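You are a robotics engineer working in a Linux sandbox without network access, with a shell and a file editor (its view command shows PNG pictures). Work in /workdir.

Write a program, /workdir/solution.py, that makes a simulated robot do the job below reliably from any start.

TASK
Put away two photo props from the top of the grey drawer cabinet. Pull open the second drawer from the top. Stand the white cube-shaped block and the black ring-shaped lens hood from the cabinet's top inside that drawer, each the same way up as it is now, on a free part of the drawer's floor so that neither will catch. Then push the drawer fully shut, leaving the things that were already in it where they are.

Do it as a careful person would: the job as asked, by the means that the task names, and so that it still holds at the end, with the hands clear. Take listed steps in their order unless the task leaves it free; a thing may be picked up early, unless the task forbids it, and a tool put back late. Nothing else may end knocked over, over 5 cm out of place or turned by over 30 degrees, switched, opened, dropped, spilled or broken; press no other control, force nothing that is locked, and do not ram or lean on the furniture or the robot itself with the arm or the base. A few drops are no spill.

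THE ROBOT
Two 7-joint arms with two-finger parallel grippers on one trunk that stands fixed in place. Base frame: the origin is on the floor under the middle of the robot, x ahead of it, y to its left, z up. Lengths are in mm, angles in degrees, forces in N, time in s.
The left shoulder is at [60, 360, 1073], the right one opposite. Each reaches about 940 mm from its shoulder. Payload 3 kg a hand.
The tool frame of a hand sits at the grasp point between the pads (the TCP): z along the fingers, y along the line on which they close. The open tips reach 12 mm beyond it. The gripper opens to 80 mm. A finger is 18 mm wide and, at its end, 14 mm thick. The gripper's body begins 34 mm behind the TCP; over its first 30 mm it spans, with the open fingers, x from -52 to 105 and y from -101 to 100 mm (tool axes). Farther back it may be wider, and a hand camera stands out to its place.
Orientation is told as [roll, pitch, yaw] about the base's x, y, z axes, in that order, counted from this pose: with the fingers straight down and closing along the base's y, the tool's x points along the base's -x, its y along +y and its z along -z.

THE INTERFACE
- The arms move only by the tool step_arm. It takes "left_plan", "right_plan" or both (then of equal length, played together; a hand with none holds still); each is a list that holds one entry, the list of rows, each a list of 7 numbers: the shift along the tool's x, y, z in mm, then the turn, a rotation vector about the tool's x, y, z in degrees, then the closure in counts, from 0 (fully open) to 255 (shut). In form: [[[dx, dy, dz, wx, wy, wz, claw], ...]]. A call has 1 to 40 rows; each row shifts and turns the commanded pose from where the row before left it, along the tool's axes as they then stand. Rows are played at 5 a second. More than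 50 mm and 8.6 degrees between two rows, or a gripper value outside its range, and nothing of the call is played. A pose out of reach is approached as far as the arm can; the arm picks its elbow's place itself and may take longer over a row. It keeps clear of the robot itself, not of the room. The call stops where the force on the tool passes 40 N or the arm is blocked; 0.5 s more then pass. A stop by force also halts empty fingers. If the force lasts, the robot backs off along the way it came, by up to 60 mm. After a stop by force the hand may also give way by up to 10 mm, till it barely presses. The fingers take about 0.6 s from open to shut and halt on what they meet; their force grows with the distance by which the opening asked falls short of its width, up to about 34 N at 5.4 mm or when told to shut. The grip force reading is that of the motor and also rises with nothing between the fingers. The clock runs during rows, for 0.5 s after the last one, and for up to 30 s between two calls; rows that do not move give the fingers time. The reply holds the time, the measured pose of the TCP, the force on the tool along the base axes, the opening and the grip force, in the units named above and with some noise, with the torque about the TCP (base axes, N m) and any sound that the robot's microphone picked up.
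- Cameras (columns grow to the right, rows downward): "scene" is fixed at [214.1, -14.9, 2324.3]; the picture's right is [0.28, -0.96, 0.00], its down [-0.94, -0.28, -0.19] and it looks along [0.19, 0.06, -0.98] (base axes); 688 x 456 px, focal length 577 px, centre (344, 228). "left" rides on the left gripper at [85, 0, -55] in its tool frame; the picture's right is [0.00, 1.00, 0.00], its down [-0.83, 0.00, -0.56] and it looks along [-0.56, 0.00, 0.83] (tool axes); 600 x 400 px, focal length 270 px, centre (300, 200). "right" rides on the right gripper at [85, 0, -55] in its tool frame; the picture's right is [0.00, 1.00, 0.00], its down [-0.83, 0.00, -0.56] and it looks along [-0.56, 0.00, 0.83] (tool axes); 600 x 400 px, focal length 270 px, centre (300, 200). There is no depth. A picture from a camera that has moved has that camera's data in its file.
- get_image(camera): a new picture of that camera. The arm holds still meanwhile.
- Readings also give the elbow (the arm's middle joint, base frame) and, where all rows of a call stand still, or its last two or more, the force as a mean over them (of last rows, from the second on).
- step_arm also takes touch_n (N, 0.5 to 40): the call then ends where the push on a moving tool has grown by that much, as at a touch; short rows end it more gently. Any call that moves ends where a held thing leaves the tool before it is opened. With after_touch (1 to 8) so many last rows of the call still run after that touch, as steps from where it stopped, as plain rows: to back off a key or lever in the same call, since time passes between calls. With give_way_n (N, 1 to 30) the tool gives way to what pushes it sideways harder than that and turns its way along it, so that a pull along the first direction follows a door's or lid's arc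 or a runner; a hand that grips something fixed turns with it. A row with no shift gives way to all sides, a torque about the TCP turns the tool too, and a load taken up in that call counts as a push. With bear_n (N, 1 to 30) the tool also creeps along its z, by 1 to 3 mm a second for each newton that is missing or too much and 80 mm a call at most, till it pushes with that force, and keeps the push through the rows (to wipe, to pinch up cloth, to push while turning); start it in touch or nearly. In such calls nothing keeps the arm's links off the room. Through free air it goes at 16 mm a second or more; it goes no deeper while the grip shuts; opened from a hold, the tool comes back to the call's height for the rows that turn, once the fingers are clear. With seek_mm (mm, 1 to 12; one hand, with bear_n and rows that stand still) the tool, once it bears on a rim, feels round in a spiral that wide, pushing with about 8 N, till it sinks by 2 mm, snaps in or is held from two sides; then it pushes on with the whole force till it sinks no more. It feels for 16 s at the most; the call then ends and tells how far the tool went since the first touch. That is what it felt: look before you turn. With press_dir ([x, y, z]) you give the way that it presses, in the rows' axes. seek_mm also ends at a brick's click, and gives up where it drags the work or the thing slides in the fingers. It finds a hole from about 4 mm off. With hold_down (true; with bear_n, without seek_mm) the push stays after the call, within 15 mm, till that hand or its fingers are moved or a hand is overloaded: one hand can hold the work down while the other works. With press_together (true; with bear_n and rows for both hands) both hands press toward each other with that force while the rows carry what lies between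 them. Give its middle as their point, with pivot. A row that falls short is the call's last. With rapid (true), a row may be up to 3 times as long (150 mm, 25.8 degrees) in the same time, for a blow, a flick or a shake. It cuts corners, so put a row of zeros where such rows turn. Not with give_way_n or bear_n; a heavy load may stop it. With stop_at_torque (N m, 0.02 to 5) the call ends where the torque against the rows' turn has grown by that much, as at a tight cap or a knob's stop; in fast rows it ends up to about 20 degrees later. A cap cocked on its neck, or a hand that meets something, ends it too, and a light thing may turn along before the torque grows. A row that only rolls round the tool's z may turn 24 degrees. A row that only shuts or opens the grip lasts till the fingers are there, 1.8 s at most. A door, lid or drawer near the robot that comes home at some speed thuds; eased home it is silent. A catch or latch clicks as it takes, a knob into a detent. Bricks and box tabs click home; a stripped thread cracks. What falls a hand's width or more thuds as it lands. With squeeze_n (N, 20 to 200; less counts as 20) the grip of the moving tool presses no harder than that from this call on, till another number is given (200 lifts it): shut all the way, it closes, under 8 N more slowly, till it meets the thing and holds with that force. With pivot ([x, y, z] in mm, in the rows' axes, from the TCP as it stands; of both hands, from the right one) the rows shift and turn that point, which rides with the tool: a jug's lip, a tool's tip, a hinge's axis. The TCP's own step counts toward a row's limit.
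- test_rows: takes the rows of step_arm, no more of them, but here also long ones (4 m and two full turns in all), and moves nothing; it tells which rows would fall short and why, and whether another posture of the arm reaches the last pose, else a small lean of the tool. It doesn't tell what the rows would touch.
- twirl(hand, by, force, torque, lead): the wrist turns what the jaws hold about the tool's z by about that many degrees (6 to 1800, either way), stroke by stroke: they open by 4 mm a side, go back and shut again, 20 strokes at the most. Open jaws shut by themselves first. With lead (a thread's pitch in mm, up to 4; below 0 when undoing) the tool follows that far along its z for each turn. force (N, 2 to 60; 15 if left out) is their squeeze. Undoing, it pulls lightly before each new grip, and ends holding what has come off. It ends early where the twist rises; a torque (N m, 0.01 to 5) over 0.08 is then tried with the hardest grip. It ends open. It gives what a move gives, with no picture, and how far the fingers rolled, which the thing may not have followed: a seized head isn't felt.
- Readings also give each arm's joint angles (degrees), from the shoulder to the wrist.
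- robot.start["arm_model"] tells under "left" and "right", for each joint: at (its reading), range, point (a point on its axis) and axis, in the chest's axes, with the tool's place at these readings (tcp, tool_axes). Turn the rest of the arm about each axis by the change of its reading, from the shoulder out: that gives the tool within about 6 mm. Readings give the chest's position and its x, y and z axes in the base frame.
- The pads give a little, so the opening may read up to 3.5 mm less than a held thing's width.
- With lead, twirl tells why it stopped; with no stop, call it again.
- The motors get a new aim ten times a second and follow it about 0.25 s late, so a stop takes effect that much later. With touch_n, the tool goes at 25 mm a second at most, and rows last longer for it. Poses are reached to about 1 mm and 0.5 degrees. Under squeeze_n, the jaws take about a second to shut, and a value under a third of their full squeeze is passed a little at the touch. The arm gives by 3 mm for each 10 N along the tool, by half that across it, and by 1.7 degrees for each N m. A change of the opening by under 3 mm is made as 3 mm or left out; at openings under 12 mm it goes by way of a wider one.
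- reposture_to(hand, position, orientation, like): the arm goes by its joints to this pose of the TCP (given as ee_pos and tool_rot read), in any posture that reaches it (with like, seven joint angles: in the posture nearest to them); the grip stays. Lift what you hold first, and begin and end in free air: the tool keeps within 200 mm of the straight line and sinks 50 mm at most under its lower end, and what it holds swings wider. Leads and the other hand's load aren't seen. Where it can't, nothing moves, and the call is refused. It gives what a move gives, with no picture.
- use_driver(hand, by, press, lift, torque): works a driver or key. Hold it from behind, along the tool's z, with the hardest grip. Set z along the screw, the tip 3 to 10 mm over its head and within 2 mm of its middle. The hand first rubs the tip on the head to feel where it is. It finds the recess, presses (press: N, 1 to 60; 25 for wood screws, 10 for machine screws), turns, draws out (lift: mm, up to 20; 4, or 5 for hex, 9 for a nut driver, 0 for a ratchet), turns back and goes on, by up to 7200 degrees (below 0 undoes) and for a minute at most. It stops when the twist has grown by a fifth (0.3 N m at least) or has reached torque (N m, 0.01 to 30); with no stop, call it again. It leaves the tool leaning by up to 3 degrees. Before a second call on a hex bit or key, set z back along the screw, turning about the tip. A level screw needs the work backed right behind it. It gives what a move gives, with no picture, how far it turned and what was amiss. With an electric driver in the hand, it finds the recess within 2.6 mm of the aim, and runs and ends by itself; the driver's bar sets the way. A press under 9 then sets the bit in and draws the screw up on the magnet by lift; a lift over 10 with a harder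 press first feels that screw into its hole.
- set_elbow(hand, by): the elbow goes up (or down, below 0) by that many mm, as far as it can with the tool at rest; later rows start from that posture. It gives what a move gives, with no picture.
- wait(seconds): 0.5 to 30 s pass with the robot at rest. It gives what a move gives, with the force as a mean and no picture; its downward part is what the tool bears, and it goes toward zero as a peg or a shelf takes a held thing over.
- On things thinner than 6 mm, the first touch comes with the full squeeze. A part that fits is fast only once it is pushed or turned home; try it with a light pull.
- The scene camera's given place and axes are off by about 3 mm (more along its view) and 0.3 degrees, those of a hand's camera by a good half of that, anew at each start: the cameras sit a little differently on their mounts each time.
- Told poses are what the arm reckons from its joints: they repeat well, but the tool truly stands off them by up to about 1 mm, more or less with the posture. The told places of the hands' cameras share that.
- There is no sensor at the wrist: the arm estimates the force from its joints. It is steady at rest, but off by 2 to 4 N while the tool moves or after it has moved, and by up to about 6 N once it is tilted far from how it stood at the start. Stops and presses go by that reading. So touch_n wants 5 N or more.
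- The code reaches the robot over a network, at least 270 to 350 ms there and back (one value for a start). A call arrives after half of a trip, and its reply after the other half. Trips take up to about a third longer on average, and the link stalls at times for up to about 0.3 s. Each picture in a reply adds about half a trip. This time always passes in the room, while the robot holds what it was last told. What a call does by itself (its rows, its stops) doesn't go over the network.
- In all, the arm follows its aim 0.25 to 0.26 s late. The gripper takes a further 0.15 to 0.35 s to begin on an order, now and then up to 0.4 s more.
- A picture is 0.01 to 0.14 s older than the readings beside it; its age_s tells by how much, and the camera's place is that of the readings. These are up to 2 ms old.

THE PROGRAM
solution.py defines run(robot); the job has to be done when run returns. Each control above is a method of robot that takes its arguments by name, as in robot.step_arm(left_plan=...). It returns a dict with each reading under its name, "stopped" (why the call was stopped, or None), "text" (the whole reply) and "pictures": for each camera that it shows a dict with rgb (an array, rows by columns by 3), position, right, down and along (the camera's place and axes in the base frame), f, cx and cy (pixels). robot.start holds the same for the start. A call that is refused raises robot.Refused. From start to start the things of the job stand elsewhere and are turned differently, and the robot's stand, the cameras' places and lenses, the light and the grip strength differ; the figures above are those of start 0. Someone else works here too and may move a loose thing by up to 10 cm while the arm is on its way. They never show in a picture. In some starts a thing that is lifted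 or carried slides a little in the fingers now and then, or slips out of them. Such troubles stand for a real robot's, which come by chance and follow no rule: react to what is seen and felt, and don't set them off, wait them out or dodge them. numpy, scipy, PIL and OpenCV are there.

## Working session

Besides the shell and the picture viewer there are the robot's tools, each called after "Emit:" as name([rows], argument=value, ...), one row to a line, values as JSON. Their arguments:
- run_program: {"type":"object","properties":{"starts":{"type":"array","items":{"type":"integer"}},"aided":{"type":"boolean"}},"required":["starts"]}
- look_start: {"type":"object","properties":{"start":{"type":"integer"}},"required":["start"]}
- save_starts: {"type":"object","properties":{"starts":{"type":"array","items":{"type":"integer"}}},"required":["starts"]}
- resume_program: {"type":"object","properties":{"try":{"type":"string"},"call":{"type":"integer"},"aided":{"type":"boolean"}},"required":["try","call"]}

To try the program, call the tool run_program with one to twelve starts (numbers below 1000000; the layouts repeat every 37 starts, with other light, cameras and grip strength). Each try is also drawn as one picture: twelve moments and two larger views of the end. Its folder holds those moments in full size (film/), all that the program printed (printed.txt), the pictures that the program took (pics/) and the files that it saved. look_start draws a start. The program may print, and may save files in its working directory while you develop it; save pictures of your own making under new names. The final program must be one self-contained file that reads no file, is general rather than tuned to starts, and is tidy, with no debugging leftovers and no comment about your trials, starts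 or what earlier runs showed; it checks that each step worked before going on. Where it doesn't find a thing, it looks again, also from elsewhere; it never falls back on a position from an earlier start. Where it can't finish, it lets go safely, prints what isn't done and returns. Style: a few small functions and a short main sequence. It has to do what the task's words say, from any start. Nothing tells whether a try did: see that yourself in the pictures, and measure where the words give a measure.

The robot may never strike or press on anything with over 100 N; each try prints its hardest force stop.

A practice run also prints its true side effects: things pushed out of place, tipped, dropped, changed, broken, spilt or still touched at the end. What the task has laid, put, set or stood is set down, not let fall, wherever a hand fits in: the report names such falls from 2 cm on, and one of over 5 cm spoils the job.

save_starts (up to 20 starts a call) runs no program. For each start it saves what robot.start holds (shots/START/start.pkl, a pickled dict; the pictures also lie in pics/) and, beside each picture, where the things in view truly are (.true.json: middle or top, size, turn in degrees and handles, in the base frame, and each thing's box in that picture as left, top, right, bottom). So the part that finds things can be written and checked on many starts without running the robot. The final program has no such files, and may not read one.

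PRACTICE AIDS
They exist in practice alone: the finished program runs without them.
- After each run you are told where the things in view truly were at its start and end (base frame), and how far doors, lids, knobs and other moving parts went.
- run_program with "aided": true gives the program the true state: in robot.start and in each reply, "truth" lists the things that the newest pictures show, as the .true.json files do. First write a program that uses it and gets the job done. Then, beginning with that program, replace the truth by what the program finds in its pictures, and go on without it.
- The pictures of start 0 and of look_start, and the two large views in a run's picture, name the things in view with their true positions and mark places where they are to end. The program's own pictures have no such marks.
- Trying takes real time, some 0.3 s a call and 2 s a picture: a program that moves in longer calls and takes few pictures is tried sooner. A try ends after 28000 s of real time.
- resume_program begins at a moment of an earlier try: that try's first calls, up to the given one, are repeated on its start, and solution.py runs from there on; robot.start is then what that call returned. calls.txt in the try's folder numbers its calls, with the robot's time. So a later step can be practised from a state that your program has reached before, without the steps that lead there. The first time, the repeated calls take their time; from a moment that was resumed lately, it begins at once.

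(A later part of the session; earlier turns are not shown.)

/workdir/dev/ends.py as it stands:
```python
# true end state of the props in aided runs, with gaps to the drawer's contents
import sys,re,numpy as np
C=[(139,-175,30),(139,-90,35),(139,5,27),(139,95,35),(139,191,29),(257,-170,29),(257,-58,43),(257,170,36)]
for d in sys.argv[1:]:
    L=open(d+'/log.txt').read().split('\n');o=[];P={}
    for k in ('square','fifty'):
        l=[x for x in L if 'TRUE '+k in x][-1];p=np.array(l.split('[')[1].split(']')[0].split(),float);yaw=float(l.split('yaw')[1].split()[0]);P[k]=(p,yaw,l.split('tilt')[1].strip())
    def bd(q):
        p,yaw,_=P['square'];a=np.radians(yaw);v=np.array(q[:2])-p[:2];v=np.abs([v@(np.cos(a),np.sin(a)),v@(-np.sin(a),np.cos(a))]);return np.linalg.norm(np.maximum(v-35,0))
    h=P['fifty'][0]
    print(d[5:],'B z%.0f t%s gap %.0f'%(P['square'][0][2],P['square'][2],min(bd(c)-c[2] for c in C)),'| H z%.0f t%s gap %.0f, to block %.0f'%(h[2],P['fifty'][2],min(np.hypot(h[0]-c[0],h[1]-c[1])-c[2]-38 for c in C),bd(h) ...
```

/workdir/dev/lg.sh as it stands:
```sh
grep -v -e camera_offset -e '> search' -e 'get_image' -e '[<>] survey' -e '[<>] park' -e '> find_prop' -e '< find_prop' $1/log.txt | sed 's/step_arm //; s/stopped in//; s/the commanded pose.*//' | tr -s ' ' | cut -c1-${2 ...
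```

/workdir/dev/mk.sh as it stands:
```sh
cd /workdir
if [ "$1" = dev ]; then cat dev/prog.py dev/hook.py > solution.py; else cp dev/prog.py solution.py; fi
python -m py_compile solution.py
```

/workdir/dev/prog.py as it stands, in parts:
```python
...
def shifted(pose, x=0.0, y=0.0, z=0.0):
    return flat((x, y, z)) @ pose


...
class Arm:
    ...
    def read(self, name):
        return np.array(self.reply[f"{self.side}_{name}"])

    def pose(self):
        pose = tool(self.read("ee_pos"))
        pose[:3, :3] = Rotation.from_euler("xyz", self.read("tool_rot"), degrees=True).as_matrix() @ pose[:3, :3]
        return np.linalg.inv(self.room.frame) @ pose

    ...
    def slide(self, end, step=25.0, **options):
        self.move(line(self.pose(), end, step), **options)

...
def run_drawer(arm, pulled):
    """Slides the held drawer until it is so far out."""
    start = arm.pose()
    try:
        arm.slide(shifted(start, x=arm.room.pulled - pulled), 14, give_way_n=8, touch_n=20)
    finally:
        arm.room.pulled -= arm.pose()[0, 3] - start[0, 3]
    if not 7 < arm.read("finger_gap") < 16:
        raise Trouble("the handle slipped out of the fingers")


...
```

Emit:
run_program(starts=[124,94,761,802,537,610,83,156,230,640,711,785], aided=true)

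```text
start 124: the program ran to its end; ended at 311 s after 130 calls; force stops 0; side effects: none; picture: runs/022_start124/film.png
truly, at the start (base frame, mm): second gear cabinet drawer middle [805.0, 311.0, 609.0], slid to 0.0 (shut 0.0, open 445.0); square display block middle [923.0, 54.0, 905.0], turned -119.0 degrees; fifty-five millimetre lens hood middle [751.0, 238.0, 891.0], turned 71.0 degrees; grey card middle [696.0, 371.0, 871.0], turned -51.0 degrees; short spare divider middle [871.0, 169.0, 887.0], turned 52.0 degrees; pen middle [811.0, 600.0, 945.0], turned 46.0 degrees
truly, at the end (base frame, mm): second gear cabinet drawer middle [805.0, 311.0, 609.0], slid to -0.0 (shut 0.0, open 445.0)
truly, parts that move: second gear cabinet drawer slides from 0 (shut) to 445 (open) mm: 0 at the start, 0 to 398.2 on the way, -0 at the end; top gear cabinet drawer slides from 0 (shut) to 445 (open) mm: 0 at the start, 0 to 0 on the way, 0 at the end; third gear cabinet drawer slides from 0 (shut) to 445 (open) mm: 0 at the start, 0 to 0 on the way, 0 at the end; bottom gear cabinet drawer slides from 0 (shut) to 445 (open) mm: 0 at the start, 0 to 0 on the way, 0 at the end
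drawer: stopped in row 2 (left hand): the force on the tool changed by as much as was asked; the commanded pose now lies on the row's line, as far along as the tool got

start 94: the program ran to its end; ended at 230 s after 98 calls; force stops 0; side effects: none; picture: runs/022_start94/film.png
truly, at the start (base frame, mm): second gear cabinet drawer middle [770.0, 275.0, 609.0], slid to 0.0 (shut 0.0, open 445.0); square display block middle [668.0, 141.0, 905.0], turned -30.0 degrees; fifty-five millimetre lens hood middle [810.0, 320.0, 891.0], turned -46.0 degrees; grey card middle [661.0, 336.0, 871.0], turned -51.0 degrees
truly, at the end (base frame, mm): second gear cabinet drawer middle [770.0, 275.0, 609.0], slid to -0.0 (shut 0.0, open 445.0)
truly, parts that move: second gear cabinet drawer slides from 0 (shut) to 445 (open) mm: 0 at the start, 0 to 347.5 on the way, -0 at the end; top gear cabinet drawer slides from 0 (shut) to 445 (open) mm: 0 at the start, 0 to 0 on the way, 0 at the end; third gear cabinet drawer slides from 0 (shut) to 445 (open) mm: 0 at the start, 0 to 0 on the way, 0 at the end; bottom gear cabinet drawer slides from 0 (shut) to 445 (open) mm: 0 at the start, 0 to 0 on the way, 0 at the end

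start 761: the program ran to its end; ended at 280 s after 119 calls; force stops 0; side effects: none; picture: runs/022_start761/film.png
truly, at the start (base frame, mm): second gear cabinet drawer middle [770.0, 275.0, 609.0], slid to 0.0 (shut 0.0, open 445.0); square display block middle [771.0, 43.0, 905.0], turned 47.0 degrees; fifty-five millimetre lens hood middle [933.0, 401.0, 891.0], turned -123.0 degrees; grey card middle [661.0, 336.0, 871.0], turned -51.0 degrees; pen middle [775.0, 564.0, 945.0], turned 46.0 degrees; pencil middle [804.0, 553.0, 959.0], turned 105.0 degrees; short spare divider middle [836.0, 134.0, 887.0], turned 52.0 degrees; pen middle [768.0, 590.0, 945.0], turned -16.0 degrees; top gear cabinet drawer middle [770.0, 275.0, 744.0], slid to 0.0 (shut 0.0, open 445.0); pen middle [823.0, 576.0, 945.0], turned 163.0 degrees; pencil middle [788.0, 614.0, 959.0], turned -74.0 degrees; pen pot middle [796.0, 584.0, 919.0], turned -135.0 degrees; marker pen middle [809.0, 594.0, 941.0], turned -28.0 degrees
truly, at the end (base frame, mm): second gear cabinet drawer middle [770.0, 275.0, 609.0], slid to -0.0 (shut 0.0, open 445.0)
truly, parts that move: second gear cabinet drawer slides from 0 (shut) to 445 (open) mm: 0 at the start, 0 to 349.2 on the way, -0 at the end; top gear cabinet drawer slides from 0 (shut) to 445 (open) mm: 0 at the start, 0 to 0 on the way, 0 at the end; third gear cabinet drawer slides from 0 (shut) to 445 (open) mm: 0 at the start, 0 to 0 on the way, 0 at the end; bottom gear cabinet drawer slides from 0 (shut) to 445 (open) mm: 0 at the start, 0 to 0 on the way, 0 at the end

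start 802: the program ran to its end; ended at 276 s after 119 calls; force stops 0; side effects: none; picture: runs/022_start802/film.png
truly, at the start (base frame, mm): second gear cabinet drawer middle [770.0, 346.0, 609.0], slid to 0.0 (shut 0.0, open 445.0); square display block middle [914.0, 132.0, 905.0], turned -71.0 degrees; fifty-five millimetre lens hood middle [894.0, 496.0, 891.0], turned -87.0 degrees; grey card middle [661.0, 407.0, 871.0], turned -51.0 degrees; pen middle [776.0, 635.0, 945.0], turned 46.0 degrees; pencil middle [805.0, 623.0, 959.0], turned 105.0 degrees; pen middle [768.0, 660.0, 945.0], turned -16.0 degrees; boxed flash middle [414.0, 810.0, 1177.0], turned -42.0 degrees; pencil middle [788.0, 685.0, 959.0], turned -74.0 degrees; pen middle [823.0, 646.0, 945.0], turned 163.0 degrees; marker pen middle [809.0, 664.0, 941.0], turned -28.0 degrees; pen pot middle [796.0, 654.0, 919.0], turned -135.0 degrees
truly, at the end (base frame, mm): second gear cabinet drawer middle [770.0, 346.0, 609.0], slid to 0.0 (shut 0.0, open 445.0)
truly, parts that move: second gear cabinet drawer slides from 0 (shut) to 445 (open) mm: 0 at the start, 0 to 348.4 on the way, 0 at the end; top gear cabinet drawer slides from 0 (shut) to 445 (open) mm: 0 at the start, 0 to 0 on the way, 0 at the end; third gear cabinet drawer slides from 0 (shut) to 445 (open) mm: 0 at the start, 0 to 0 on the way, 0 at the end; bottom gear cabinet drawer slides from 0 (shut) to 445 (open) mm: 0 at the start, 0 to 0 on the way, 0 at the end

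start 537: the program ran to its end; ended at 287 s after 118 calls; force stops 0; side effects: none; picture: runs/022_start537/film.png
truly, at the start (base frame, mm): second gear cabinet drawer middle [876.0, 311.0, 609.0], slid to 0.0 (shut 0.0, open 445.0); square display block middle [780.0, 202.0, 905.0], turned -119.0 degrees; fifty-five millimetre lens hood middle [934.0, 330.0, 891.0], turned -78.0 degrees; grey card middle [767.0, 371.0, 871.0], turned -51.0 degrees; pen middle [882.0, 600.0, 945.0], turned 46.0 degrees; pen middle [874.0, 625.0, 945.0], turned -16.0 degrees; pencil middle [911.0, 588.0, 959.0], turned 105.0 degrees
truly, at the end (base frame, mm): second gear cabinet drawer middle [876.0, 311.0, 609.0], slid to 0.0 (shut 0.0, open 445.0)
truly, parts that move: second gear cabinet drawer slides from 0 (shut) to 445 (open) mm: 0 at the start, 0 to 398 on the way, 0 at the end; top gear cabinet drawer slides from 0 (shut) to 445 (open) mm: 0 at the start, 0 to 0 on the way, 0 at the end; third gear cabinet drawer slides from 0 (shut) to 445 (open) mm: 0 at the start, 0 to 0 on the way, 0 at the end; bottom gear cabinet drawer slides from 0 (shut) to 445 (open) mm: 0 at the start, 0 to 0 on the way, 0 at the end
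lens hood: it slipped out of the fingers

start 610: the program ran to its end; ended at 307 s after 121 calls; force stops 0; side effects: none; picture: runs/022_start610/film.png
truly, at the start (base frame, mm): second gear cabinet drawer middle [841.0, 275.0, 609.0], slid to 0.0 (shut 0.0, open 445.0); square display block middle [853.0, 19.0, 905.0], turned -23.0 degrees; fifty-five millimetre lens hood middle [851.0, 226.0, 891.0], turned -47.0 degrees; grey card middle [732.0, 336.0, 871.0], turned -51.0 degrees
truly, at the end (base frame, mm): second gear cabinet drawer middle [841.0, 275.0, 609.0], slid to -0.0 (shut 0.0, open 445.0)
truly, parts that move: second gear cabinet drawer slides from 0 (shut) to 445 (open) mm: 0 at the start, 0 to 400.1 on the way, -0 at the end; top gear cabinet drawer slides from 0 (shut) to 445 (open) mm: 0 at the start, 0 to 0 on the way, 0 at the end; third gear cabinet drawer slides from 0 (shut) to 445 (open) mm: 0 at the start, 0 to 0 on the way, 0 at the end; bottom gear cabinet drawer slides from 0 (shut) to 445 (open) mm: 0 at the start, 0 to 0 on the way, 0 at the end

start 83: the program ran to its end; ended at 272 s after 109 calls; force stops 0; side effects: none; picture: runs/022_start83/film.png
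truly, at the start (base frame, mm): second gear cabinet drawer middle [805.0, 310.0, 609.0], slid to 0.0 (shut 0.0, open 445.0); square display block middle [776.0, 247.0, 905.0], turned -122.0 degrees; fifty-five millimetre lens hood middle [861.0, 431.0, 891.0], turned 122.0 degrees; grey card middle [697.0, 371.0, 871.0], turned -51.0 degrees; pen middle [811.0, 600.0, 945.0], turned 46.0 degrees; pencil middle [840.0, 588.0, 959.0], turned 105.0 degrees; pen middle [804.0, 625.0, 945.0], turned -16.0 degrees; pencil middle [823.0, 649.0, 959.0], turned -74.0 degrees; pen middle [859.0, 611.0, 945.0], turned 163.0 degrees; pen pot middle [832.0, 619.0, 919.0], turned -135.0 degrees; marker pen middle [845.0, 629.0, 941.0], turned -28.0 degrees; short spare divider middle [871.0, 169.0, 887.0], turned 52.0 degrees; top gear cabinet drawer middle [805.0, 310.0, 744.0], slid to 0.0 (shut 0.0, open 445.0)
truly, at the end (base frame, mm): second gear cabinet drawer middle [805.0, 310.0, 609.0], slid to 0.0 (shut 0.0, open 445.0)
truly, parts that move: second gear cabinet drawer slides from 0 (shut) to 445 (open) mm: 0 at the start, 0 to 397.9 on the way, 0 at the end; top gear cabinet drawer slides from 0 (shut) to 445 (open) mm: 0 at the start, 0 to 0 on the way, 0 at the end; third gear cabinet drawer slides from 0 (shut) to 445 (open) mm: 0 at the start, 0 to 0 on the way, 0 at the end; bottom gear cabinet drawer slides from 0 (shut) to 445 (open) mm: 0 at the start, 0 to 0 on the way, 0 at the end
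drawer: stopped in row 2 (left hand): the force on the tool changed by as much as was asked; the commanded pose now lies on the row's line, as far along as the tool got

start 156: the program ran to its end; ended at 250 s after 98 calls; force stops 0; side effects: none; picture: runs/022_start156/film.png
truly, at the start (base frame, mm): second gear cabinet drawer middle [841.0, 275.0, 609.0], slid to 0.0 (shut 0.0, open 445.0); square display block middle [660.0, 197.0, 905.0], turned -73.0 degrees; fifty-five millimetre lens hood middle [931.0, 439.0, 891.0], turned 78.0 degrees; grey card middle [732.0, 336.0, 871.0], turned -51.0 degrees; pen middle [846.0, 564.0, 945.0], turned 46.0 degrees; pencil middle [875.0, 553.0, 959.0], turned 105.0 degrees; pen middle [839.0, 590.0, 945.0], turned -16.0 degrees; pencil middle [858.0, 614.0, 959.0], turned -74.0 degrees; pen middle [894.0, 576.0, 945.0], turned 163.0 degrees; pen pot middle [867.0, 584.0, 919.0], turned -135.0 degrees; marker pen middle [880.0, 594.0, 941.0], turned -28.0 degrees; short spare divider middle [907.0, 134.0, 887.0], turned 52.0 degrees; top gear cabinet drawer middle [841.0, 275.0, 744.0], slid to 0.0 (shut 0.0, open 445.0); boxed flash middle [484.0, 739.0, 1177.0], turned -42.0 degrees
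truly, at the end (base frame, mm): second gear cabinet drawer middle [841.0, 275.0, 609.0], slid to -0.0 (shut 0.0, open 445.0)
truly, parts that move: second gear cabinet drawer slides from 0 (shut) to 445 (open) mm: 0 at the start, 0 to 396.9 on the way, -0 at the end; top gear cabinet drawer slides from 0 (shut) to 445 (open) mm: 0 at the start, 0 to 0 on the way, 0 at the end; third gear cabinet drawer slides from 0 (shut) to 445 (open) mm: 0 at the start, 0 to 0 on the way, 0 at the end; bottom gear cabinet drawer slides from 0 (shut) to 445 (open) mm: 0 at the start, 0 to 0 on the way, 0 at the end

start 230: the program ran to its end; ended at 247 s after 98 calls; force stops 0; side effects: none; picture: runs/022_start230/film.png
truly, at the start (base frame, mm): second gear cabinet drawer middle [841.0, 275.0, 609.0], slid to 0.0 (shut 0.0, open 445.0); square display block middle [660.0, 197.0, 905.0], turned -73.0 degrees; fifty-five millimetre lens hood middle [931.0, 439.0, 891.0], turned 78.0 degrees; grey card middle [732.0, 336.0, 871.0], turned -51.0 degrees
truly, at the end (base frame, mm): second gear cabinet drawer middle [841.0, 275.0, 609.0], slid to -0.0 (shut 0.0, open 445.0)
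truly, parts that move: second gear cabinet drawer slides from 0 (shut) to 445 (open) mm: 0 at the start, 0 to 400.9 on the way, -0 at the end; top gear cabinet drawer slides from 0 (shut) to 445 (open) mm: 0 at the start, 0 to 0 on the way, 0 at the end; third gear cabinet drawer slides from 0 (shut) to 445 (open) mm: 0 at the start, 0 to 0 on the way, 0 at the end; bottom gear cabinet drawer slides from 0 (shut) to 445 (open) mm: 0 at the start, 0 to 0 on the way, 0 at the end

start 640: the program ran to its end; ended at 240 s after 101 calls; force stops 0; side effects: none; picture: runs/022_start640/film.png
truly, at the start (base frame, mm): second gear cabinet drawer middle [805.0, 240.0, 609.0], slid to 0.0 (shut 0.0, open 445.0); square display block middle [597.0, 192.0, 905.0], turned 123.0 degrees; fifty-five millimetre lens hood middle [854.0, 277.0, 891.0], turned 45.0 degrees; grey card middle [696.0, 301.0, 871.0], turned -51.0 degrees; pen middle [811.0, 529.0, 945.0], turned 46.0 degrees; pencil middle [840.0, 517.0, 959.0], turned 105.0 degrees; boxed flash middle [449.0, 704.0, 1177.0], turned -42.0 degrees; pen middle [803.0, 555.0, 945.0], turned -16.0 degrees; pencil middle [823.0, 579.0, 959.0], turned -74.0 degrees
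truly, at the end (base frame, mm): second gear cabinet drawer middle [805.0, 240.0, 609.0], slid to -0.0 (shut 0.0, open 445.0)
truly, parts that move: second gear cabinet drawer slides from 0 (shut) to 445 (open) mm: 0 at the start, 0 to 368.3 on the way, -0 at the end; top gear cabinet drawer slides from 0 (shut) to 445 (open) mm: 0 at the start, 0 to 0 on the way, 0 at the end; third gear cabinet drawer slides from 0 (shut) to 445 (open) mm: 0 at the start, 0 to 0 on the way, 0 at the end; bottom gear cabinet drawer slides from 0 (shut) to 445 (open) mm: 0 at the start, 0 to 0 on the way, 0 at the end

start 711: the program ran to its end; ended at 247 s after 98 calls; force stops 0; side effects: none; picture: runs/022_start711/film.png
truly, at the start (base frame, mm): second gear cabinet drawer middle [841.0, 275.0, 609.0], slid to 0.0 (shut 0.0, open 445.0); square display block middle [660.0, 197.0, 905.0], turned -73.0 degrees; fifty-five millimetre lens hood middle [931.0, 439.0, 891.0], turned 78.0 degrees; grey card middle [732.0, 336.0, 871.0], turned -51.0 degrees; boxed flash middle [484.0, 739.0, 1177.0], turned -42.0 degrees
truly, at the end (base frame, mm): second gear cabinet drawer middle [841.0, 275.0, 609.0], slid to -0.0 (shut 0.0, open 445.0)
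truly, parts that move: second gear cabinet drawer slides from 0 (shut) to 445 (open) mm: 0 at the start, 0 to 397.5 on the way, -0 at the end; top gear cabinet drawer slides from 0 (shut) to 445 (open) mm: 0 at the start, 0 to 0 on the way, 0 at the end; third gear cabinet drawer slides from 0 (shut) to 445 (open) mm: 0 at the start, 0 to 0 on the way, 0 at the end; bottom gear cabinet drawer slides from 0 (shut) to 445 (open) mm: 0 at the start, 0 to 0 on the way, 0 at the end

start 785: the program ran to its end; ended at 275 s after 109 calls; force stops 0; side effects: none; picture: runs/022_start785/film.png
truly, at the start (base frame, mm): second gear cabinet drawer middle [841.0, 275.0, 609.0], slid to 0.0 (shut 0.0, open 445.0); square display block middle [660.0, 197.0, 905.0], turned -73.0 degrees; fifty-five millimetre lens hood middle [931.0, 439.0, 891.0], turned 78.0 degrees; grey card middle [732.0, 336.0, 871.0], turned -51.0 degrees; pen middle [846.0, 564.0, 945.0], turned 46.0 degrees; pen middle [839.0, 590.0, 945.0], turned -16.0 degrees; pencil middle [875.0, 553.0, 959.0], turned 105.0 degrees; pencil middle [858.0, 614.0, 959.0], turned -74.0 degrees; pen pot middle [867.0, 584.0, 919.0], turned -135.0 degrees; pen middle [894.0, 576.0, 945.0], turned 163.0 degrees; marker pen middle [880.0, 594.0, 941.0], turned -28.0 degrees
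truly, at the end (base frame, mm): second gear cabinet drawer middle [841.0, 275.0, 609.0], slid to 0.0 (shut 0.0, open 445.0)
truly, parts that move: second gear cabinet drawer slides from 0 (shut) to 445 (open) mm: 0 at the start, 0 to 399.3 on the way, 0 at the end; top gear cabinet drawer slides from 0 (shut) to 445 (open) mm: 0 at the start, 0 to 0 on the way, 0 at the end; third gear cabinet drawer slides from 0 (shut) to 445 (open) mm: 0 at the start, 0 to 0 on the way, 0 at the end; bottom gear cabinet drawer slides from 0 (shut) to 445 (open) mm: 0 at the start, 0 to 0 on the way, 0 at the end
drawer: stopped in row 2 (left hand): the force on the tool changed by as much as was asked; the commanded pose now lies on the row's line, as far along as the tool got
```

```bash
cd /workdir && python dev/ends.py runs/022*; for s in 124 83 785; do echo == $s; sh dev/lg.sh runs/022_start$s 190 | grep -B12 "! run_drawer\|! take_handle" | grep "#\|TRUE h\|!" | tail -8; done
```

```text
022_start124 B z628 t0 gap 31 | H z614 t0 gap 21, to block 27 | drawer: stopped in row 2 (left hand): the force on the tool changed by as much as was asked; the com
022_start156 B z628 t0 gap 24 | H z614 t0 gap 31, to block 27 | 
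022_start230 B z628 t0 gap 23 | H z614 t0 gap 31, to block 24 | 
022_start537 B z628 t0 gap 28 | H z614 t0 gap 25, to block 29 | lens hood: it slipped out of the fingers
022_start610 B z628 t0 gap 25 | H z614 t0 gap 20, to block 36 | 
022_start640 B z628 t0 gap 39 | H z614 t0 gap 19, to block 21 | 
022_start711 B z628 t0 gap 24 | H z614 t0 gap 29, to block 24 | 
022_start761 B z628 t0 gap 35 | H z614 t0 gap 15, to block 13 | 
022_start785 B z628 t0 gap 25 | H z614 t0 gap 28, to block 25 | drawer: stopped in row 2 (left hand): the force on the tool changed by as much as was asked; the com
022_start802 B z628 t0 gap 37 | H z614 t0 gap 12, to block 20 | 
022_start83 B z628 t0 gap 24 | H z614 t0 gap 20, to block 36 | drawer: stopped in row 2 (left hand): the force on the tool changed by as much as was asked; the com
022_start94 B z628 t0 gap 35 | H z614 t0 gap 11, to block 21 | 
== 124
 #9 l 14 t 17.1 [-133.1 -0.7 686.4] F [-0.3, -0.3, 1.4] gap 80.1 0.1 q [ 78 63 -33 108 -65 40 69] 
 #10 l 5 t 19.0 [-34.9 6.6 641.1] F [-0.9, 0.3, -0.1] gap 33.4 0.0 q [ 71 74 -38 102 -71 32 75] 
 #11 l 8 {'touch_n': 9} t 21.5 [ -1.3 0.5 624.7] F [-0.4, -3.2, 0.9] gap 33.4 0.0 q [ 67 78 -38 96 -72 30 74] 
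 #12 l 2 {'give_way_n': 4, 'squeeze_n': 20} t 23.5 [ -1.3 0.5 624.9] F [-0.6, -2.9, 0.8] gap 11.9 19.0 q [ 67 78 -38 96 -72 30 75] 
 #13 l 8 {'give_way_n': 8, 'touch_n': 20} t 25.1 [ -2. 0.7 625.1] F [1.5, 2.2, 1.6] gap 11.9 18.8 q [ 67 77 -38 96 -71 31 74] row 2 (left hand): the force on the tool changed by as much as w
 ! run_drawer Trouble(" row 2 (left hand): the force on the tool changed by as much as was asked; 
== 83
 #9 l 14 t 16.6 [-130.2 0. 685.8] F [-0.3, -0.6, 1.8] gap 80.0 0.0 q [ 78 63 -33 108 -66 41 69] 
 #10 l 5 t 18.4 [-35.6 5.8 640.3] F [-2.0, 0.4, 1.5] gap 33.4 0.0 q [ 70 73 -37 102 -72 32 76] 
 #11 l 8 {'touch_n': 9} t 20.9 [ -2.6 0.8 626.1] F [-0.9, -1.2, -0.1] gap 33.4 0.2 q [ 67 77 -38 97 -73 30 76] 
 #12 l 2 {'give_way_n': 4, 'squeeze_n': 20} t 23.9 [ -2.9 0.6 626. ] F [0.0, -1.2, 0.3] gap 11.8 20.4 q [ 66 77 -38 97 -73 30 75] 
 #13 l 8 {'give_way_n': 8, 'touch_n': 20} t 25.5 [ -3.7 0.4 625.9] F [5.8, 1.5, 0.6] gap 11.8 20.1 q [ 66 77 -37 97 -72 31 75] row 2 (left hand): the force on the tool changed by as much as 
 ! run_drawer Trouble(" row 2 (left hand): the force on the tool changed by as much as was asked; 
== 785
 #9 l 14 t 17.3 [-131.8 0.2 686.4] F [2.1, 3.8, 0.1] gap 80.0 0.0 q [ 75 67 -33 98 -60 42 62] 
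 #10 l 5 t 19.3 [-34.3 6.7 640.1] F [0.4, 1.2, 0.7] gap 33.0 0.0 q [ 67 77 -36 92 -64 34 66] 
 #11 l 8 {'touch_n': 9} t 21.8 [ -1.3 0.2 625.7] F [0.4, 0.8, 0.0] gap 33.0 0.0 q [ 63 80 -37 86 -64 33 65] 
 #12 l 2 {'give_way_n': 4, 'squeeze_n': 20} t 24.2 [ -1.3 -0.2 626.1] F [0.1, 0.7, -0.3] gap 12.0 20.4 q [ 63 80 -37 86 -64 33 65] 
 #13 l 8 {'give_way_n': 8, 'touch_n': 20} t 25.8 [ -2. -0.2 626.1] F [3.9, 3.4, 0.1] gap 12.0 21.0 q [ 63 80 -37 86 -64 33 65] row 2 (left hand): the force on the tool changed by as much as 
 TRUE handle [ -2. 2. 625.] frame yaw 44.98
 ! run_drawer Trouble(" row 2 (left hand): the force on the tool changed by as much as was asked; 
```

```bash
cd /workdir && python - <<'E'
p='dev/prog.py'
s=open(p).read()
def rep(a,b):
    global s
    assert s.count(a)==1,(a,s.count(a))
    s=s.replace(a,b)
rep('''    """Slides the held drawer until it is so far out."""
    start = arm.pose()
    try:
        arm.slide(shifted(start, x=arm.room.pulled - pulled), 14, give_way_n=8, touch_n=20)
''','''    """Slides the held drawer until it is so far out; it stops where something catches."""
    start, inward = arm.pose(), arm.room.pulled - pulled
    try:
        arm.slide(shifted(start, x=inward), 14, give_way_n=8, touch_n=20 if inward > 0 else 30)
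''')
open(p,'w').write(s)
E
sh dev/mk.sh && cmp solution.py dev/prog.py && grep -n "truth\|open(\|pickle\|import " solution.py; awk 'length>120{print FILENAME":"FNR": "length}' solution.py; cp dev/prog.py dev/prog_v7.py
```

```text
6:from collections import namedtuple
7:from itertools import product
9:import cv2
10:import numpy as np
11:from scipy import ndimage
12:from scipy.spatial.transform import Rotation
```

Emit:
run_program(starts=[26,27,28,29,30,31,32,33,34,35,36])

```text
start 26: the program ran to its end; ended at 421 s after 179 calls; force stops 0; side effects: none; picture: runs/023_start26/film.png
truly, at the start (base frame, mm): second gear cabinet drawer middle [876.0, 240.0, 609.0], slid to 0.0 (shut 0.0, open 445.0); square display block middle [906.0, 226.0, 905.0], turned 25.0 degrees; fifty-five millimetre lens hood middle [940.0, 434.0, 891.0], turned 23.0 degrees; boxed flash middle [520.0, 704.0, 1177.0], turned -42.0 degrees; grey card middle [767.0, 301.0, 871.0], turned -51.0 degrees
truly, at the end (base frame, mm): second gear cabinet drawer middle [876.0, 240.0, 609.0], slid to 0.0 (shut 0.0, open 445.0)
truly, parts that move: second gear cabinet drawer slides from 0 (shut) to 445 (open) mm: 0 at the start, 0 to 396.8 on the way, 0 at the end; top gear cabinet drawer slides from 0 (shut) to 445 (open) mm: 0 at the start, 0 to 0 on the way, 0 at the end; third gear cabinet drawer slides from 0 (shut) to 445 (open) mm: 0 at the start, 0 to 0 on the way, 0 at the end; bottom gear cabinet drawer slides from 0 (shut) to 445 (open) mm: 0 at the start, 0 to 0 on the way, 0 at the end
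white block: it slipped out of the fingers
white block: it slipped out of the fingers
lens hood: it slipped out of the fingers

start 27: the program ran to its end; ended at 251 s after 101 calls; force stops 0; side effects: none; picture: runs/023_start27/film.png
truly, at the start (base frame, mm): second gear cabinet drawer middle [805.0, 240.0, 609.0], slid to 0.0 (shut 0.0, open 445.0); square display block middle [764.0, 160.0, 905.0], turned -126.0 degrees; fifty-five millimetre lens hood middle [871.0, 390.0, 891.0], turned -94.0 degrees; grey card middle [696.0, 301.0, 871.0], turned -51.0 degrees; boxed flash middle [449.0, 704.0, 1177.0], turned -42.0 degrees; pen middle [811.0, 529.0, 945.0], turned 46.0 degrees; pen middle [803.0, 555.0, 945.0], turned -16.0 degrees; pencil middle [840.0, 517.0, 959.0], turned 105.0 degrees; pencil middle [823.0, 579.0, 959.0], turned -74.0 degrees; pen middle [858.0, 540.0, 945.0], turned 163.0 degrees; marker pen middle [845.0, 558.0, 941.0], turned -28.0 degrees; pen pot middle [831.0, 548.0, 919.0], turned -135.0 degrees
truly, at the end (base frame, mm): second gear cabinet drawer middle [805.0, 240.0, 609.0], slid to -0.0 (shut 0.0, open 445.0)
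truly, parts that move: second gear cabinet drawer slides from 0 (shut) to 445 (open) mm: 0 at the start, 0 to 368.6 on the way, -0 at the end; top gear cabinet drawer slides from 0 (shut) to 445 (open) mm: 0 at the start, 0 to 0 on the way, 0 at the end; third gear cabinet drawer slides from 0 (shut) to 445 (open) mm: 0 at the start, 0 to 0 on the way, 0 at the end; bottom gear cabinet drawer slides from 0 (shut) to 445 (open) mm: 0 at the start, 0 to 0 on the way, 0 at the end

start 28: the program ran to its end; ended at 300 s after 121 calls; force stops 0; side effects: none; picture: runs/023_start28/film.png
truly, at the start (base frame, mm): second gear cabinet drawer middle [876.0, 240.0, 609.0], slid to 0.0 (shut 0.0, open 445.0); square display block middle [861.0, 1.0, 905.0], turned -18.0 degrees; fifty-five millimetre lens hood middle [923.0, 265.0, 891.0], turned -142.0 degrees; grey card middle [767.0, 301.0, 871.0], turned -51.0 degrees
truly, at the end (base frame, mm): second gear cabinet drawer middle [876.0, 240.0, 609.0], slid to 0.0 (shut 0.0, open 445.0)
truly, parts that move: second gear cabinet drawer slides from 0 (shut) to 445 (open) mm: 0 at the start, 0 to 397.8 on the way, 0 at the end; top gear cabinet drawer slides from 0 (shut) to 445 (open) mm: 0 at the start, 0 to 0 on the way, 0 at the end; third gear cabinet drawer slides from 0 (shut) to 445 (open) mm: 0 at the start, 0 to 0 on the way, 0 at the end; bottom gear cabinet drawer slides from 0 (shut) to 445 (open) mm: 0 at the start, 0 to 0 on the way, 0 at the end

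start 29: the program ran to its end; ended at 245 s after 98 calls; force stops 0; side effects: none; picture: runs/023_start29/film.png
truly, at the start (base frame, mm): second gear cabinet drawer middle [841.0, 275.0, 609.0], slid to 0.0 (shut 0.0, open 445.0); square display block middle [615.0, 241.0, 905.0], turned 9.0 degrees; fifty-five millimetre lens hood middle [871.0, 308.0, 891.0], turned 143.0 degrees; grey card middle [732.0, 336.0, 871.0], turned -51.0 degrees
truly, at the end (base frame, mm): second gear cabinet drawer middle [841.0, 275.0, 609.0], slid to -0.0 (shut 0.0, open 445.0)
truly, parts that move: second gear cabinet drawer slides from 0 (shut) to 445 (open) mm: 0 at the start, 0 to 400.2 on the way, -0 at the end; top gear cabinet drawer slides from 0 (shut) to 445 (open) mm: 0 at the start, 0 to 0 on the way, 0 at the end; third gear cabinet drawer slides from 0 (shut) to 445 (open) mm: 0 at the start, 0 to 0 on the way, 0 at the end; bottom gear cabinet drawer slides from 0 (shut) to 445 (open) mm: 0 at the start, 0 to 0 on the way, 0 at the end

start 30: the program ran to its end; ended at 244 s after 101 calls; force stops 0; side effects: none; picture: runs/023_start30/film.png
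truly, at the start (base frame, mm): second gear cabinet drawer middle [805.0, 240.0, 609.0], slid to 0.0 (shut 0.0, open 445.0); square display block middle [634.0, 166.0, 905.0], turned 135.0 degrees; fifty-five millimetre lens hood middle [886.0, 306.0, 891.0], turned 61.0 degrees; grey card middle [696.0, 301.0, 871.0], turned -51.0 degrees; pen middle [811.0, 529.0, 945.0], turned 46.0 degrees; pencil middle [840.0, 517.0, 959.0], turned 105.0 degrees; pen middle [803.0, 555.0, 945.0], turned -16.0 degrees; pencil middle [823.0, 579.0, 959.0], turned -74.0 degrees; pen middle [858.0, 540.0, 945.0], turned 163.0 degrees; marker pen middle [845.0, 558.0, 941.0], turned -28.0 degrees; pen pot middle [831.0, 548.0, 919.0], turned -135.0 degrees; boxed flash middle [449.0, 704.0, 1177.0], turned -42.0 degrees; top gear cabinet drawer middle [805.0, 240.0, 744.0], slid to 0.0 (shut 0.0, open 445.0)
truly, at the end (base frame, mm): second gear cabinet drawer middle [805.0, 240.0, 609.0], slid to -0.0 (shut 0.0, open 445.0)
truly, parts that move: second gear cabinet drawer slides from 0 (shut) to 445 (open) mm: 0 at the start, 0 to 367 on the way, -0 at the end; top gear cabinet drawer slides from 0 (shut) to 445 (open) mm: 0 at the start, 0 to 0 on the way, 0 at the end; third gear cabinet drawer slides from 0 (shut) to 445 (open) mm: 0 at the start, 0 to 0 on the way, 0 at the end; bottom gear cabinet drawer slides from 0 (shut) to 445 (open) mm: 0 at the start, 0 to 0 on the way, 0 at the end

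start 31: the program ran to its end; ended at 307 s after 119 calls; force stops 0; side effects: none; picture: runs/023_start31/film.png
truly, at the start (base frame, mm): second gear cabinet drawer middle [876.0, 311.0, 609.0], slid to 0.0 (shut 0.0, open 445.0); square display block middle [876.0, 43.0, 905.0], turned 88.0 degrees; fifty-five millimetre lens hood middle [936.0, 405.0, 891.0], turned -35.0 degrees; grey card middle [767.0, 371.0, 871.0], turned -51.0 degrees
truly, at the end (base frame, mm): second gear cabinet drawer middle [876.0, 311.0, 609.0], slid to -0.0 (shut 0.0, open 445.0)
truly, parts that move: second gear cabinet drawer slides from 0 (shut) to 445 (open) mm: 0 at the start, 0 to 397.7 on the way, -0 at the end; top gear cabinet drawer slides from 0 (shut) to 445 (open) mm: 0 at the start, 0 to 0 on the way, 0 at the end; third gear cabinet drawer slides from 0 (shut) to 445 (open) mm: 0 at the start, 0 to 0 on the way, 0 at the end; bottom gear cabinet drawer slides from 0 (shut) to 445 (open) mm: 0 at the start, 0 to 0 on the way, 0 at the end

start 32: the program ran to its end; ended at 16 s after 8 calls; force stops 0; side effects: none; picture: runs/023_start32/film.png
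truly, at the start (base frame, mm): second gear cabinet drawer middle [450.0, 739.0, 609.0], slid to 0.0 (shut 0.0, open 445.0); square display block middle [487.0, 552.0, 905.0], turned 151.0 degrees; fifty-five millimetre lens hood middle [484.0, 919.0, 891.0], turned 84.0 degrees; grey card middle [330.0, 705.0, 871.0], turned -6.0 degrees; short spare divider middle [597.0, 685.0, 887.0], turned 97.0 degrees; top gear cabinet drawer middle [450.0, 739.0, 744.0], slid to 0.0 (shut 0.0, open 445.0)
truly, at the end (base frame, mm): second gear cabinet drawer middle [450.0, 739.0, 609.0], slid to 0.0 (shut 0.0, open 445.0); square display block middle [487.0, 552.0, 905.0], turned 151.0 degrees; fifty-five millimetre lens hood middle [484.0, 919.0, 891.0], turned 84.0 degrees
truly, parts that move: second gear cabinet drawer slides from 0 (shut) to 445 (open) mm: 0 at the start, 0 to 0 on the way, 0 at the end; top gear cabinet drawer slides from 0 (shut) to 445 (open) mm: 0 at the start, 0 to 0 on the way, 0 at the end
Not done: finding the cabinet, opening the drawer, standing the props in it, shutting the drawer, drawing the hand back (the cabinet's handles were not found)

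start 33: the program ran to its end; ended at 250 s after 98 calls; force stops 0; side effects: none; picture: runs/023_start33/film.png
truly, at the start (base frame, mm): second gear cabinet drawer middle [841.0, 275.0, 609.0], slid to 0.0 (shut 0.0, open 445.0); square display block middle [810.0, 229.0, 905.0], turned 67.0 degrees; fifty-five millimetre lens hood middle [908.0, 381.0, 891.0], turned -6.0 degrees; grey card middle [732.0, 336.0, 871.0], turned -51.0 degrees; boxed flash middle [484.0, 739.0, 1177.0], turned -42.0 degrees
truly, at the end (base frame, mm): second gear cabinet drawer middle [841.0, 275.0, 609.0], slid to -0.0 (shut 0.0, open 445.0)
truly, parts that move: second gear cabinet drawer slides from 0 (shut) to 445 (open) mm: 0 at the start, 0 to 397.7 on the way, -0 at the end; top gear cabinet drawer slides from 0 (shut) to 445 (open) mm: 0 at the start, 0 to 0 on the way, 0 at the end; third gear cabinet drawer slides from 0 (shut) to 445 (open) mm: 0 at the start, 0 to 0 on the way, 0 at the end; bottom gear cabinet drawer slides from 0 (shut) to 445 (open) mm: 0 at the start, 0 to 0 on the way, 0 at the end

start 34: the program ran to its end; ended at 250 s after 100 calls; force stops 0; side effects: none; picture: runs/023_start34/film.png
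truly, at the start (base frame, mm): second gear cabinet drawer middle [841.0, 275.0, 609.0], slid to 0.0 (shut 0.0, open 445.0); square display block middle [686.0, 153.0, 905.0], turned 53.0 degrees; fifty-five millimetre lens hood middle [841.0, 424.0, 891.0], turned -37.0 degrees; grey card middle [732.0, 336.0, 871.0], turned -51.0 degrees; boxed flash middle [484.0, 739.0, 1177.0], turned -42.0 degrees; pen middle [846.0, 564.0, 945.0], turned 46.0 degrees
truly, at the end (base frame, mm): second gear cabinet drawer middle [841.0, 275.0, 609.0], slid to -0.0 (shut 0.0, open 445.0)
truly, parts that move: second gear cabinet drawer slides from 0 (shut) to 445 (open) mm: 0 at the start, 0 to 398.7 on the way, -0 at the end; top gear cabinet drawer slides from 0 (shut) to 445 (open) mm: 0 at the start, 0 to 0 on the way, 0 at the end; third gear cabinet drawer slides from 0 (shut) to 445 (open) mm: 0 at the start, 0 to 0 on the way, 0 at the end; bottom gear cabinet drawer slides from 0 (shut) to 445 (open) mm: 0 at the start, 0 to 0 on the way, 0 at the end

start 35: the program ran to its end; ended at 179 s after 88 calls; force stops 0; side effects: none; picture: runs/023_start35/film.png
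truly, at the start (base frame, mm): second gear cabinet drawer middle [841.0, 134.0, 609.0], slid to 0.0 (shut 0.0, open 445.0); square display block middle [821.0, 90.0, 905.0], turned -114.0 degrees; fifty-five millimetre lens hood middle [965.0, 278.0, 891.0], turned 4.0 degrees; grey card middle [732.0, 194.0, 871.0], turned -51.0 degrees; pen middle [846.0, 423.0, 945.0], turned 46.0 degrees; pencil middle [875.0, 411.0, 959.0], turned 105.0 degrees; pen middle [839.0, 448.0, 945.0], turned -16.0 degrees; pencil middle [858.0, 473.0, 959.0], turned -74.0 degrees; pen middle [894.0, 434.0, 945.0], turned 163.0 degrees; marker pen middle [880.0, 452.0, 941.0], turned -28.0 degrees; pen pot middle [867.0, 442.0, 919.0], turned -135.0 degrees; boxed flash middle [484.0, 598.0, 1177.0], turned -42.0 degrees; top gear cabinet drawer middle [841.0, 134.0, 744.0], slid to 0.0 (shut 0.0, open 445.0); short spare divider middle [907.0, -8.0, 887.0], turned 52.0 degrees
truly, at the end (base frame, mm): second gear cabinet drawer middle [613.0, -95.0, 609.0], slid to 322.7 (shut 0.0, open 445.0); square display block middle [608.0, -11.0, 628.0], turned -23.0 degrees; second gear cabinet drawer inside top [658.0, -49.0, 593.0], turned -45.0 degrees; fifty-five millimetre lens hood middle [965.0, 278.0, 891.0], turned 4.0 degrees; boxed flash middle [484.0, 598.0, 1177.0], turned -42.0 degrees
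truly, parts that move: second gear cabinet drawer slides from 0 (shut) to 445 (open) mm: 0 at the start, 0 to 322.7 on the way, 322.7 at the end; top gear cabinet drawer slides from 0 (shut) to 445 (open) mm: 0 at the start, 0 to 0 on the way, 0 at the end; third gear cabinet drawer slides from 0 (shut) to 445 (open) mm: 0 at the start, 0 to 0 on the way, 0 at the end; bottom gear cabinet drawer slides from 0 (shut) to 445 (open) mm: 0 at the start, 0 to 0 on the way, 0 at the end
Not done: standing the props in it, shutting the drawer, drawing the hand back (the lens hood cannot be moved there)

start 36: the program ran to its end; ended at 298 s after 121 calls; force stops 0; side effects: none; picture: runs/023_start36/film.png
truly, at the start (base frame, mm): second gear cabinet drawer middle [841.0, 346.0, 609.0], slid to 0.0 (shut 0.0, open 445.0); square display block middle [858.0, 69.0, 905.0], turned -110.0 degrees; fifty-five millimetre lens hood middle [751.0, 217.0, 891.0], turned -128.0 degrees; grey card middle [732.0, 407.0, 871.0], turned -51.0 degrees
truly, at the end (base frame, mm): second gear cabinet drawer middle [841.0, 346.0, 609.0], slid to 0.0 (shut 0.0, open 445.0)
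truly, parts that move: second gear cabinet drawer slides from 0 (shut) to 445 (open) mm: 0 at the start, 0 to 399.4 on the way, 0 at the end; top gear cabinet drawer slides from 0 (shut) to 445 (open) mm: 0 at the start, 0 to 0 on the way, 0 at the end; third gear cabinet drawer slides from 0 (shut) to 445 (open) mm: 0 at the start, 0 to 0 on the way, 0 at the end; bottom gear cabinet drawer slides from 0 (shut) to 445 (open) mm: 0 at the start, 0 to 0 on the way, 0 at the end
```

Emit:
save_starts(starts=[26,27,28,29,30,31,32,33,34,35,36,69,106])

```text
shots/26: start.pkl, pics/000_scene.true.json, pics/000_right.true.json, pics/000_left.true.json
shots/27: start.pkl, pics/000_scene.true.json, pics/000_right.true.json, pics/000_left.true.json
shots/28: start.pkl, pics/000_scene.true.json, pics/000_right.true.json, pics/000_left.true.json
shots/29: start.pkl, pics/000_scene.true.json, pics/000_right.true.json, pics/000_left.true.json
shots/30: start.pkl, pics/000_scene.true.json, pics/000_right.true.json, pics/000_left.true.json
shots/31: start.pkl, pics/000_scene.true.json, pics/000_right.true.json, pics/000_left.true.json
shots/32: start.pkl, pics/000_scene.true.json, pics/000_right.true.json, pics/000_left.true.json
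shots/33: start.pkl, pics/000_scene.true.json, pics/000_right.true.json, pics/000_left.true.json
shots/34: start.pkl, pics/000_scene.true.json, pics/000_right.true.json, pics/000_left.true.json
shots/35: start.pkl, pics/000_scene.true.json, pics/000_right.true.json, pics/000_left.true.json
shots/36: start.pkl, pics/000_scene.true.json, pics/000_right.true.json, pics/000_left.true.json
shots/69: start.pkl, pics/000_scene.true.json, pics/000_right.true.json, pics/000_left.true.json
shots/106: start.pkl, pics/000_scene.true.json, pics/000_right.true.json, pics/000_left.true.json
```

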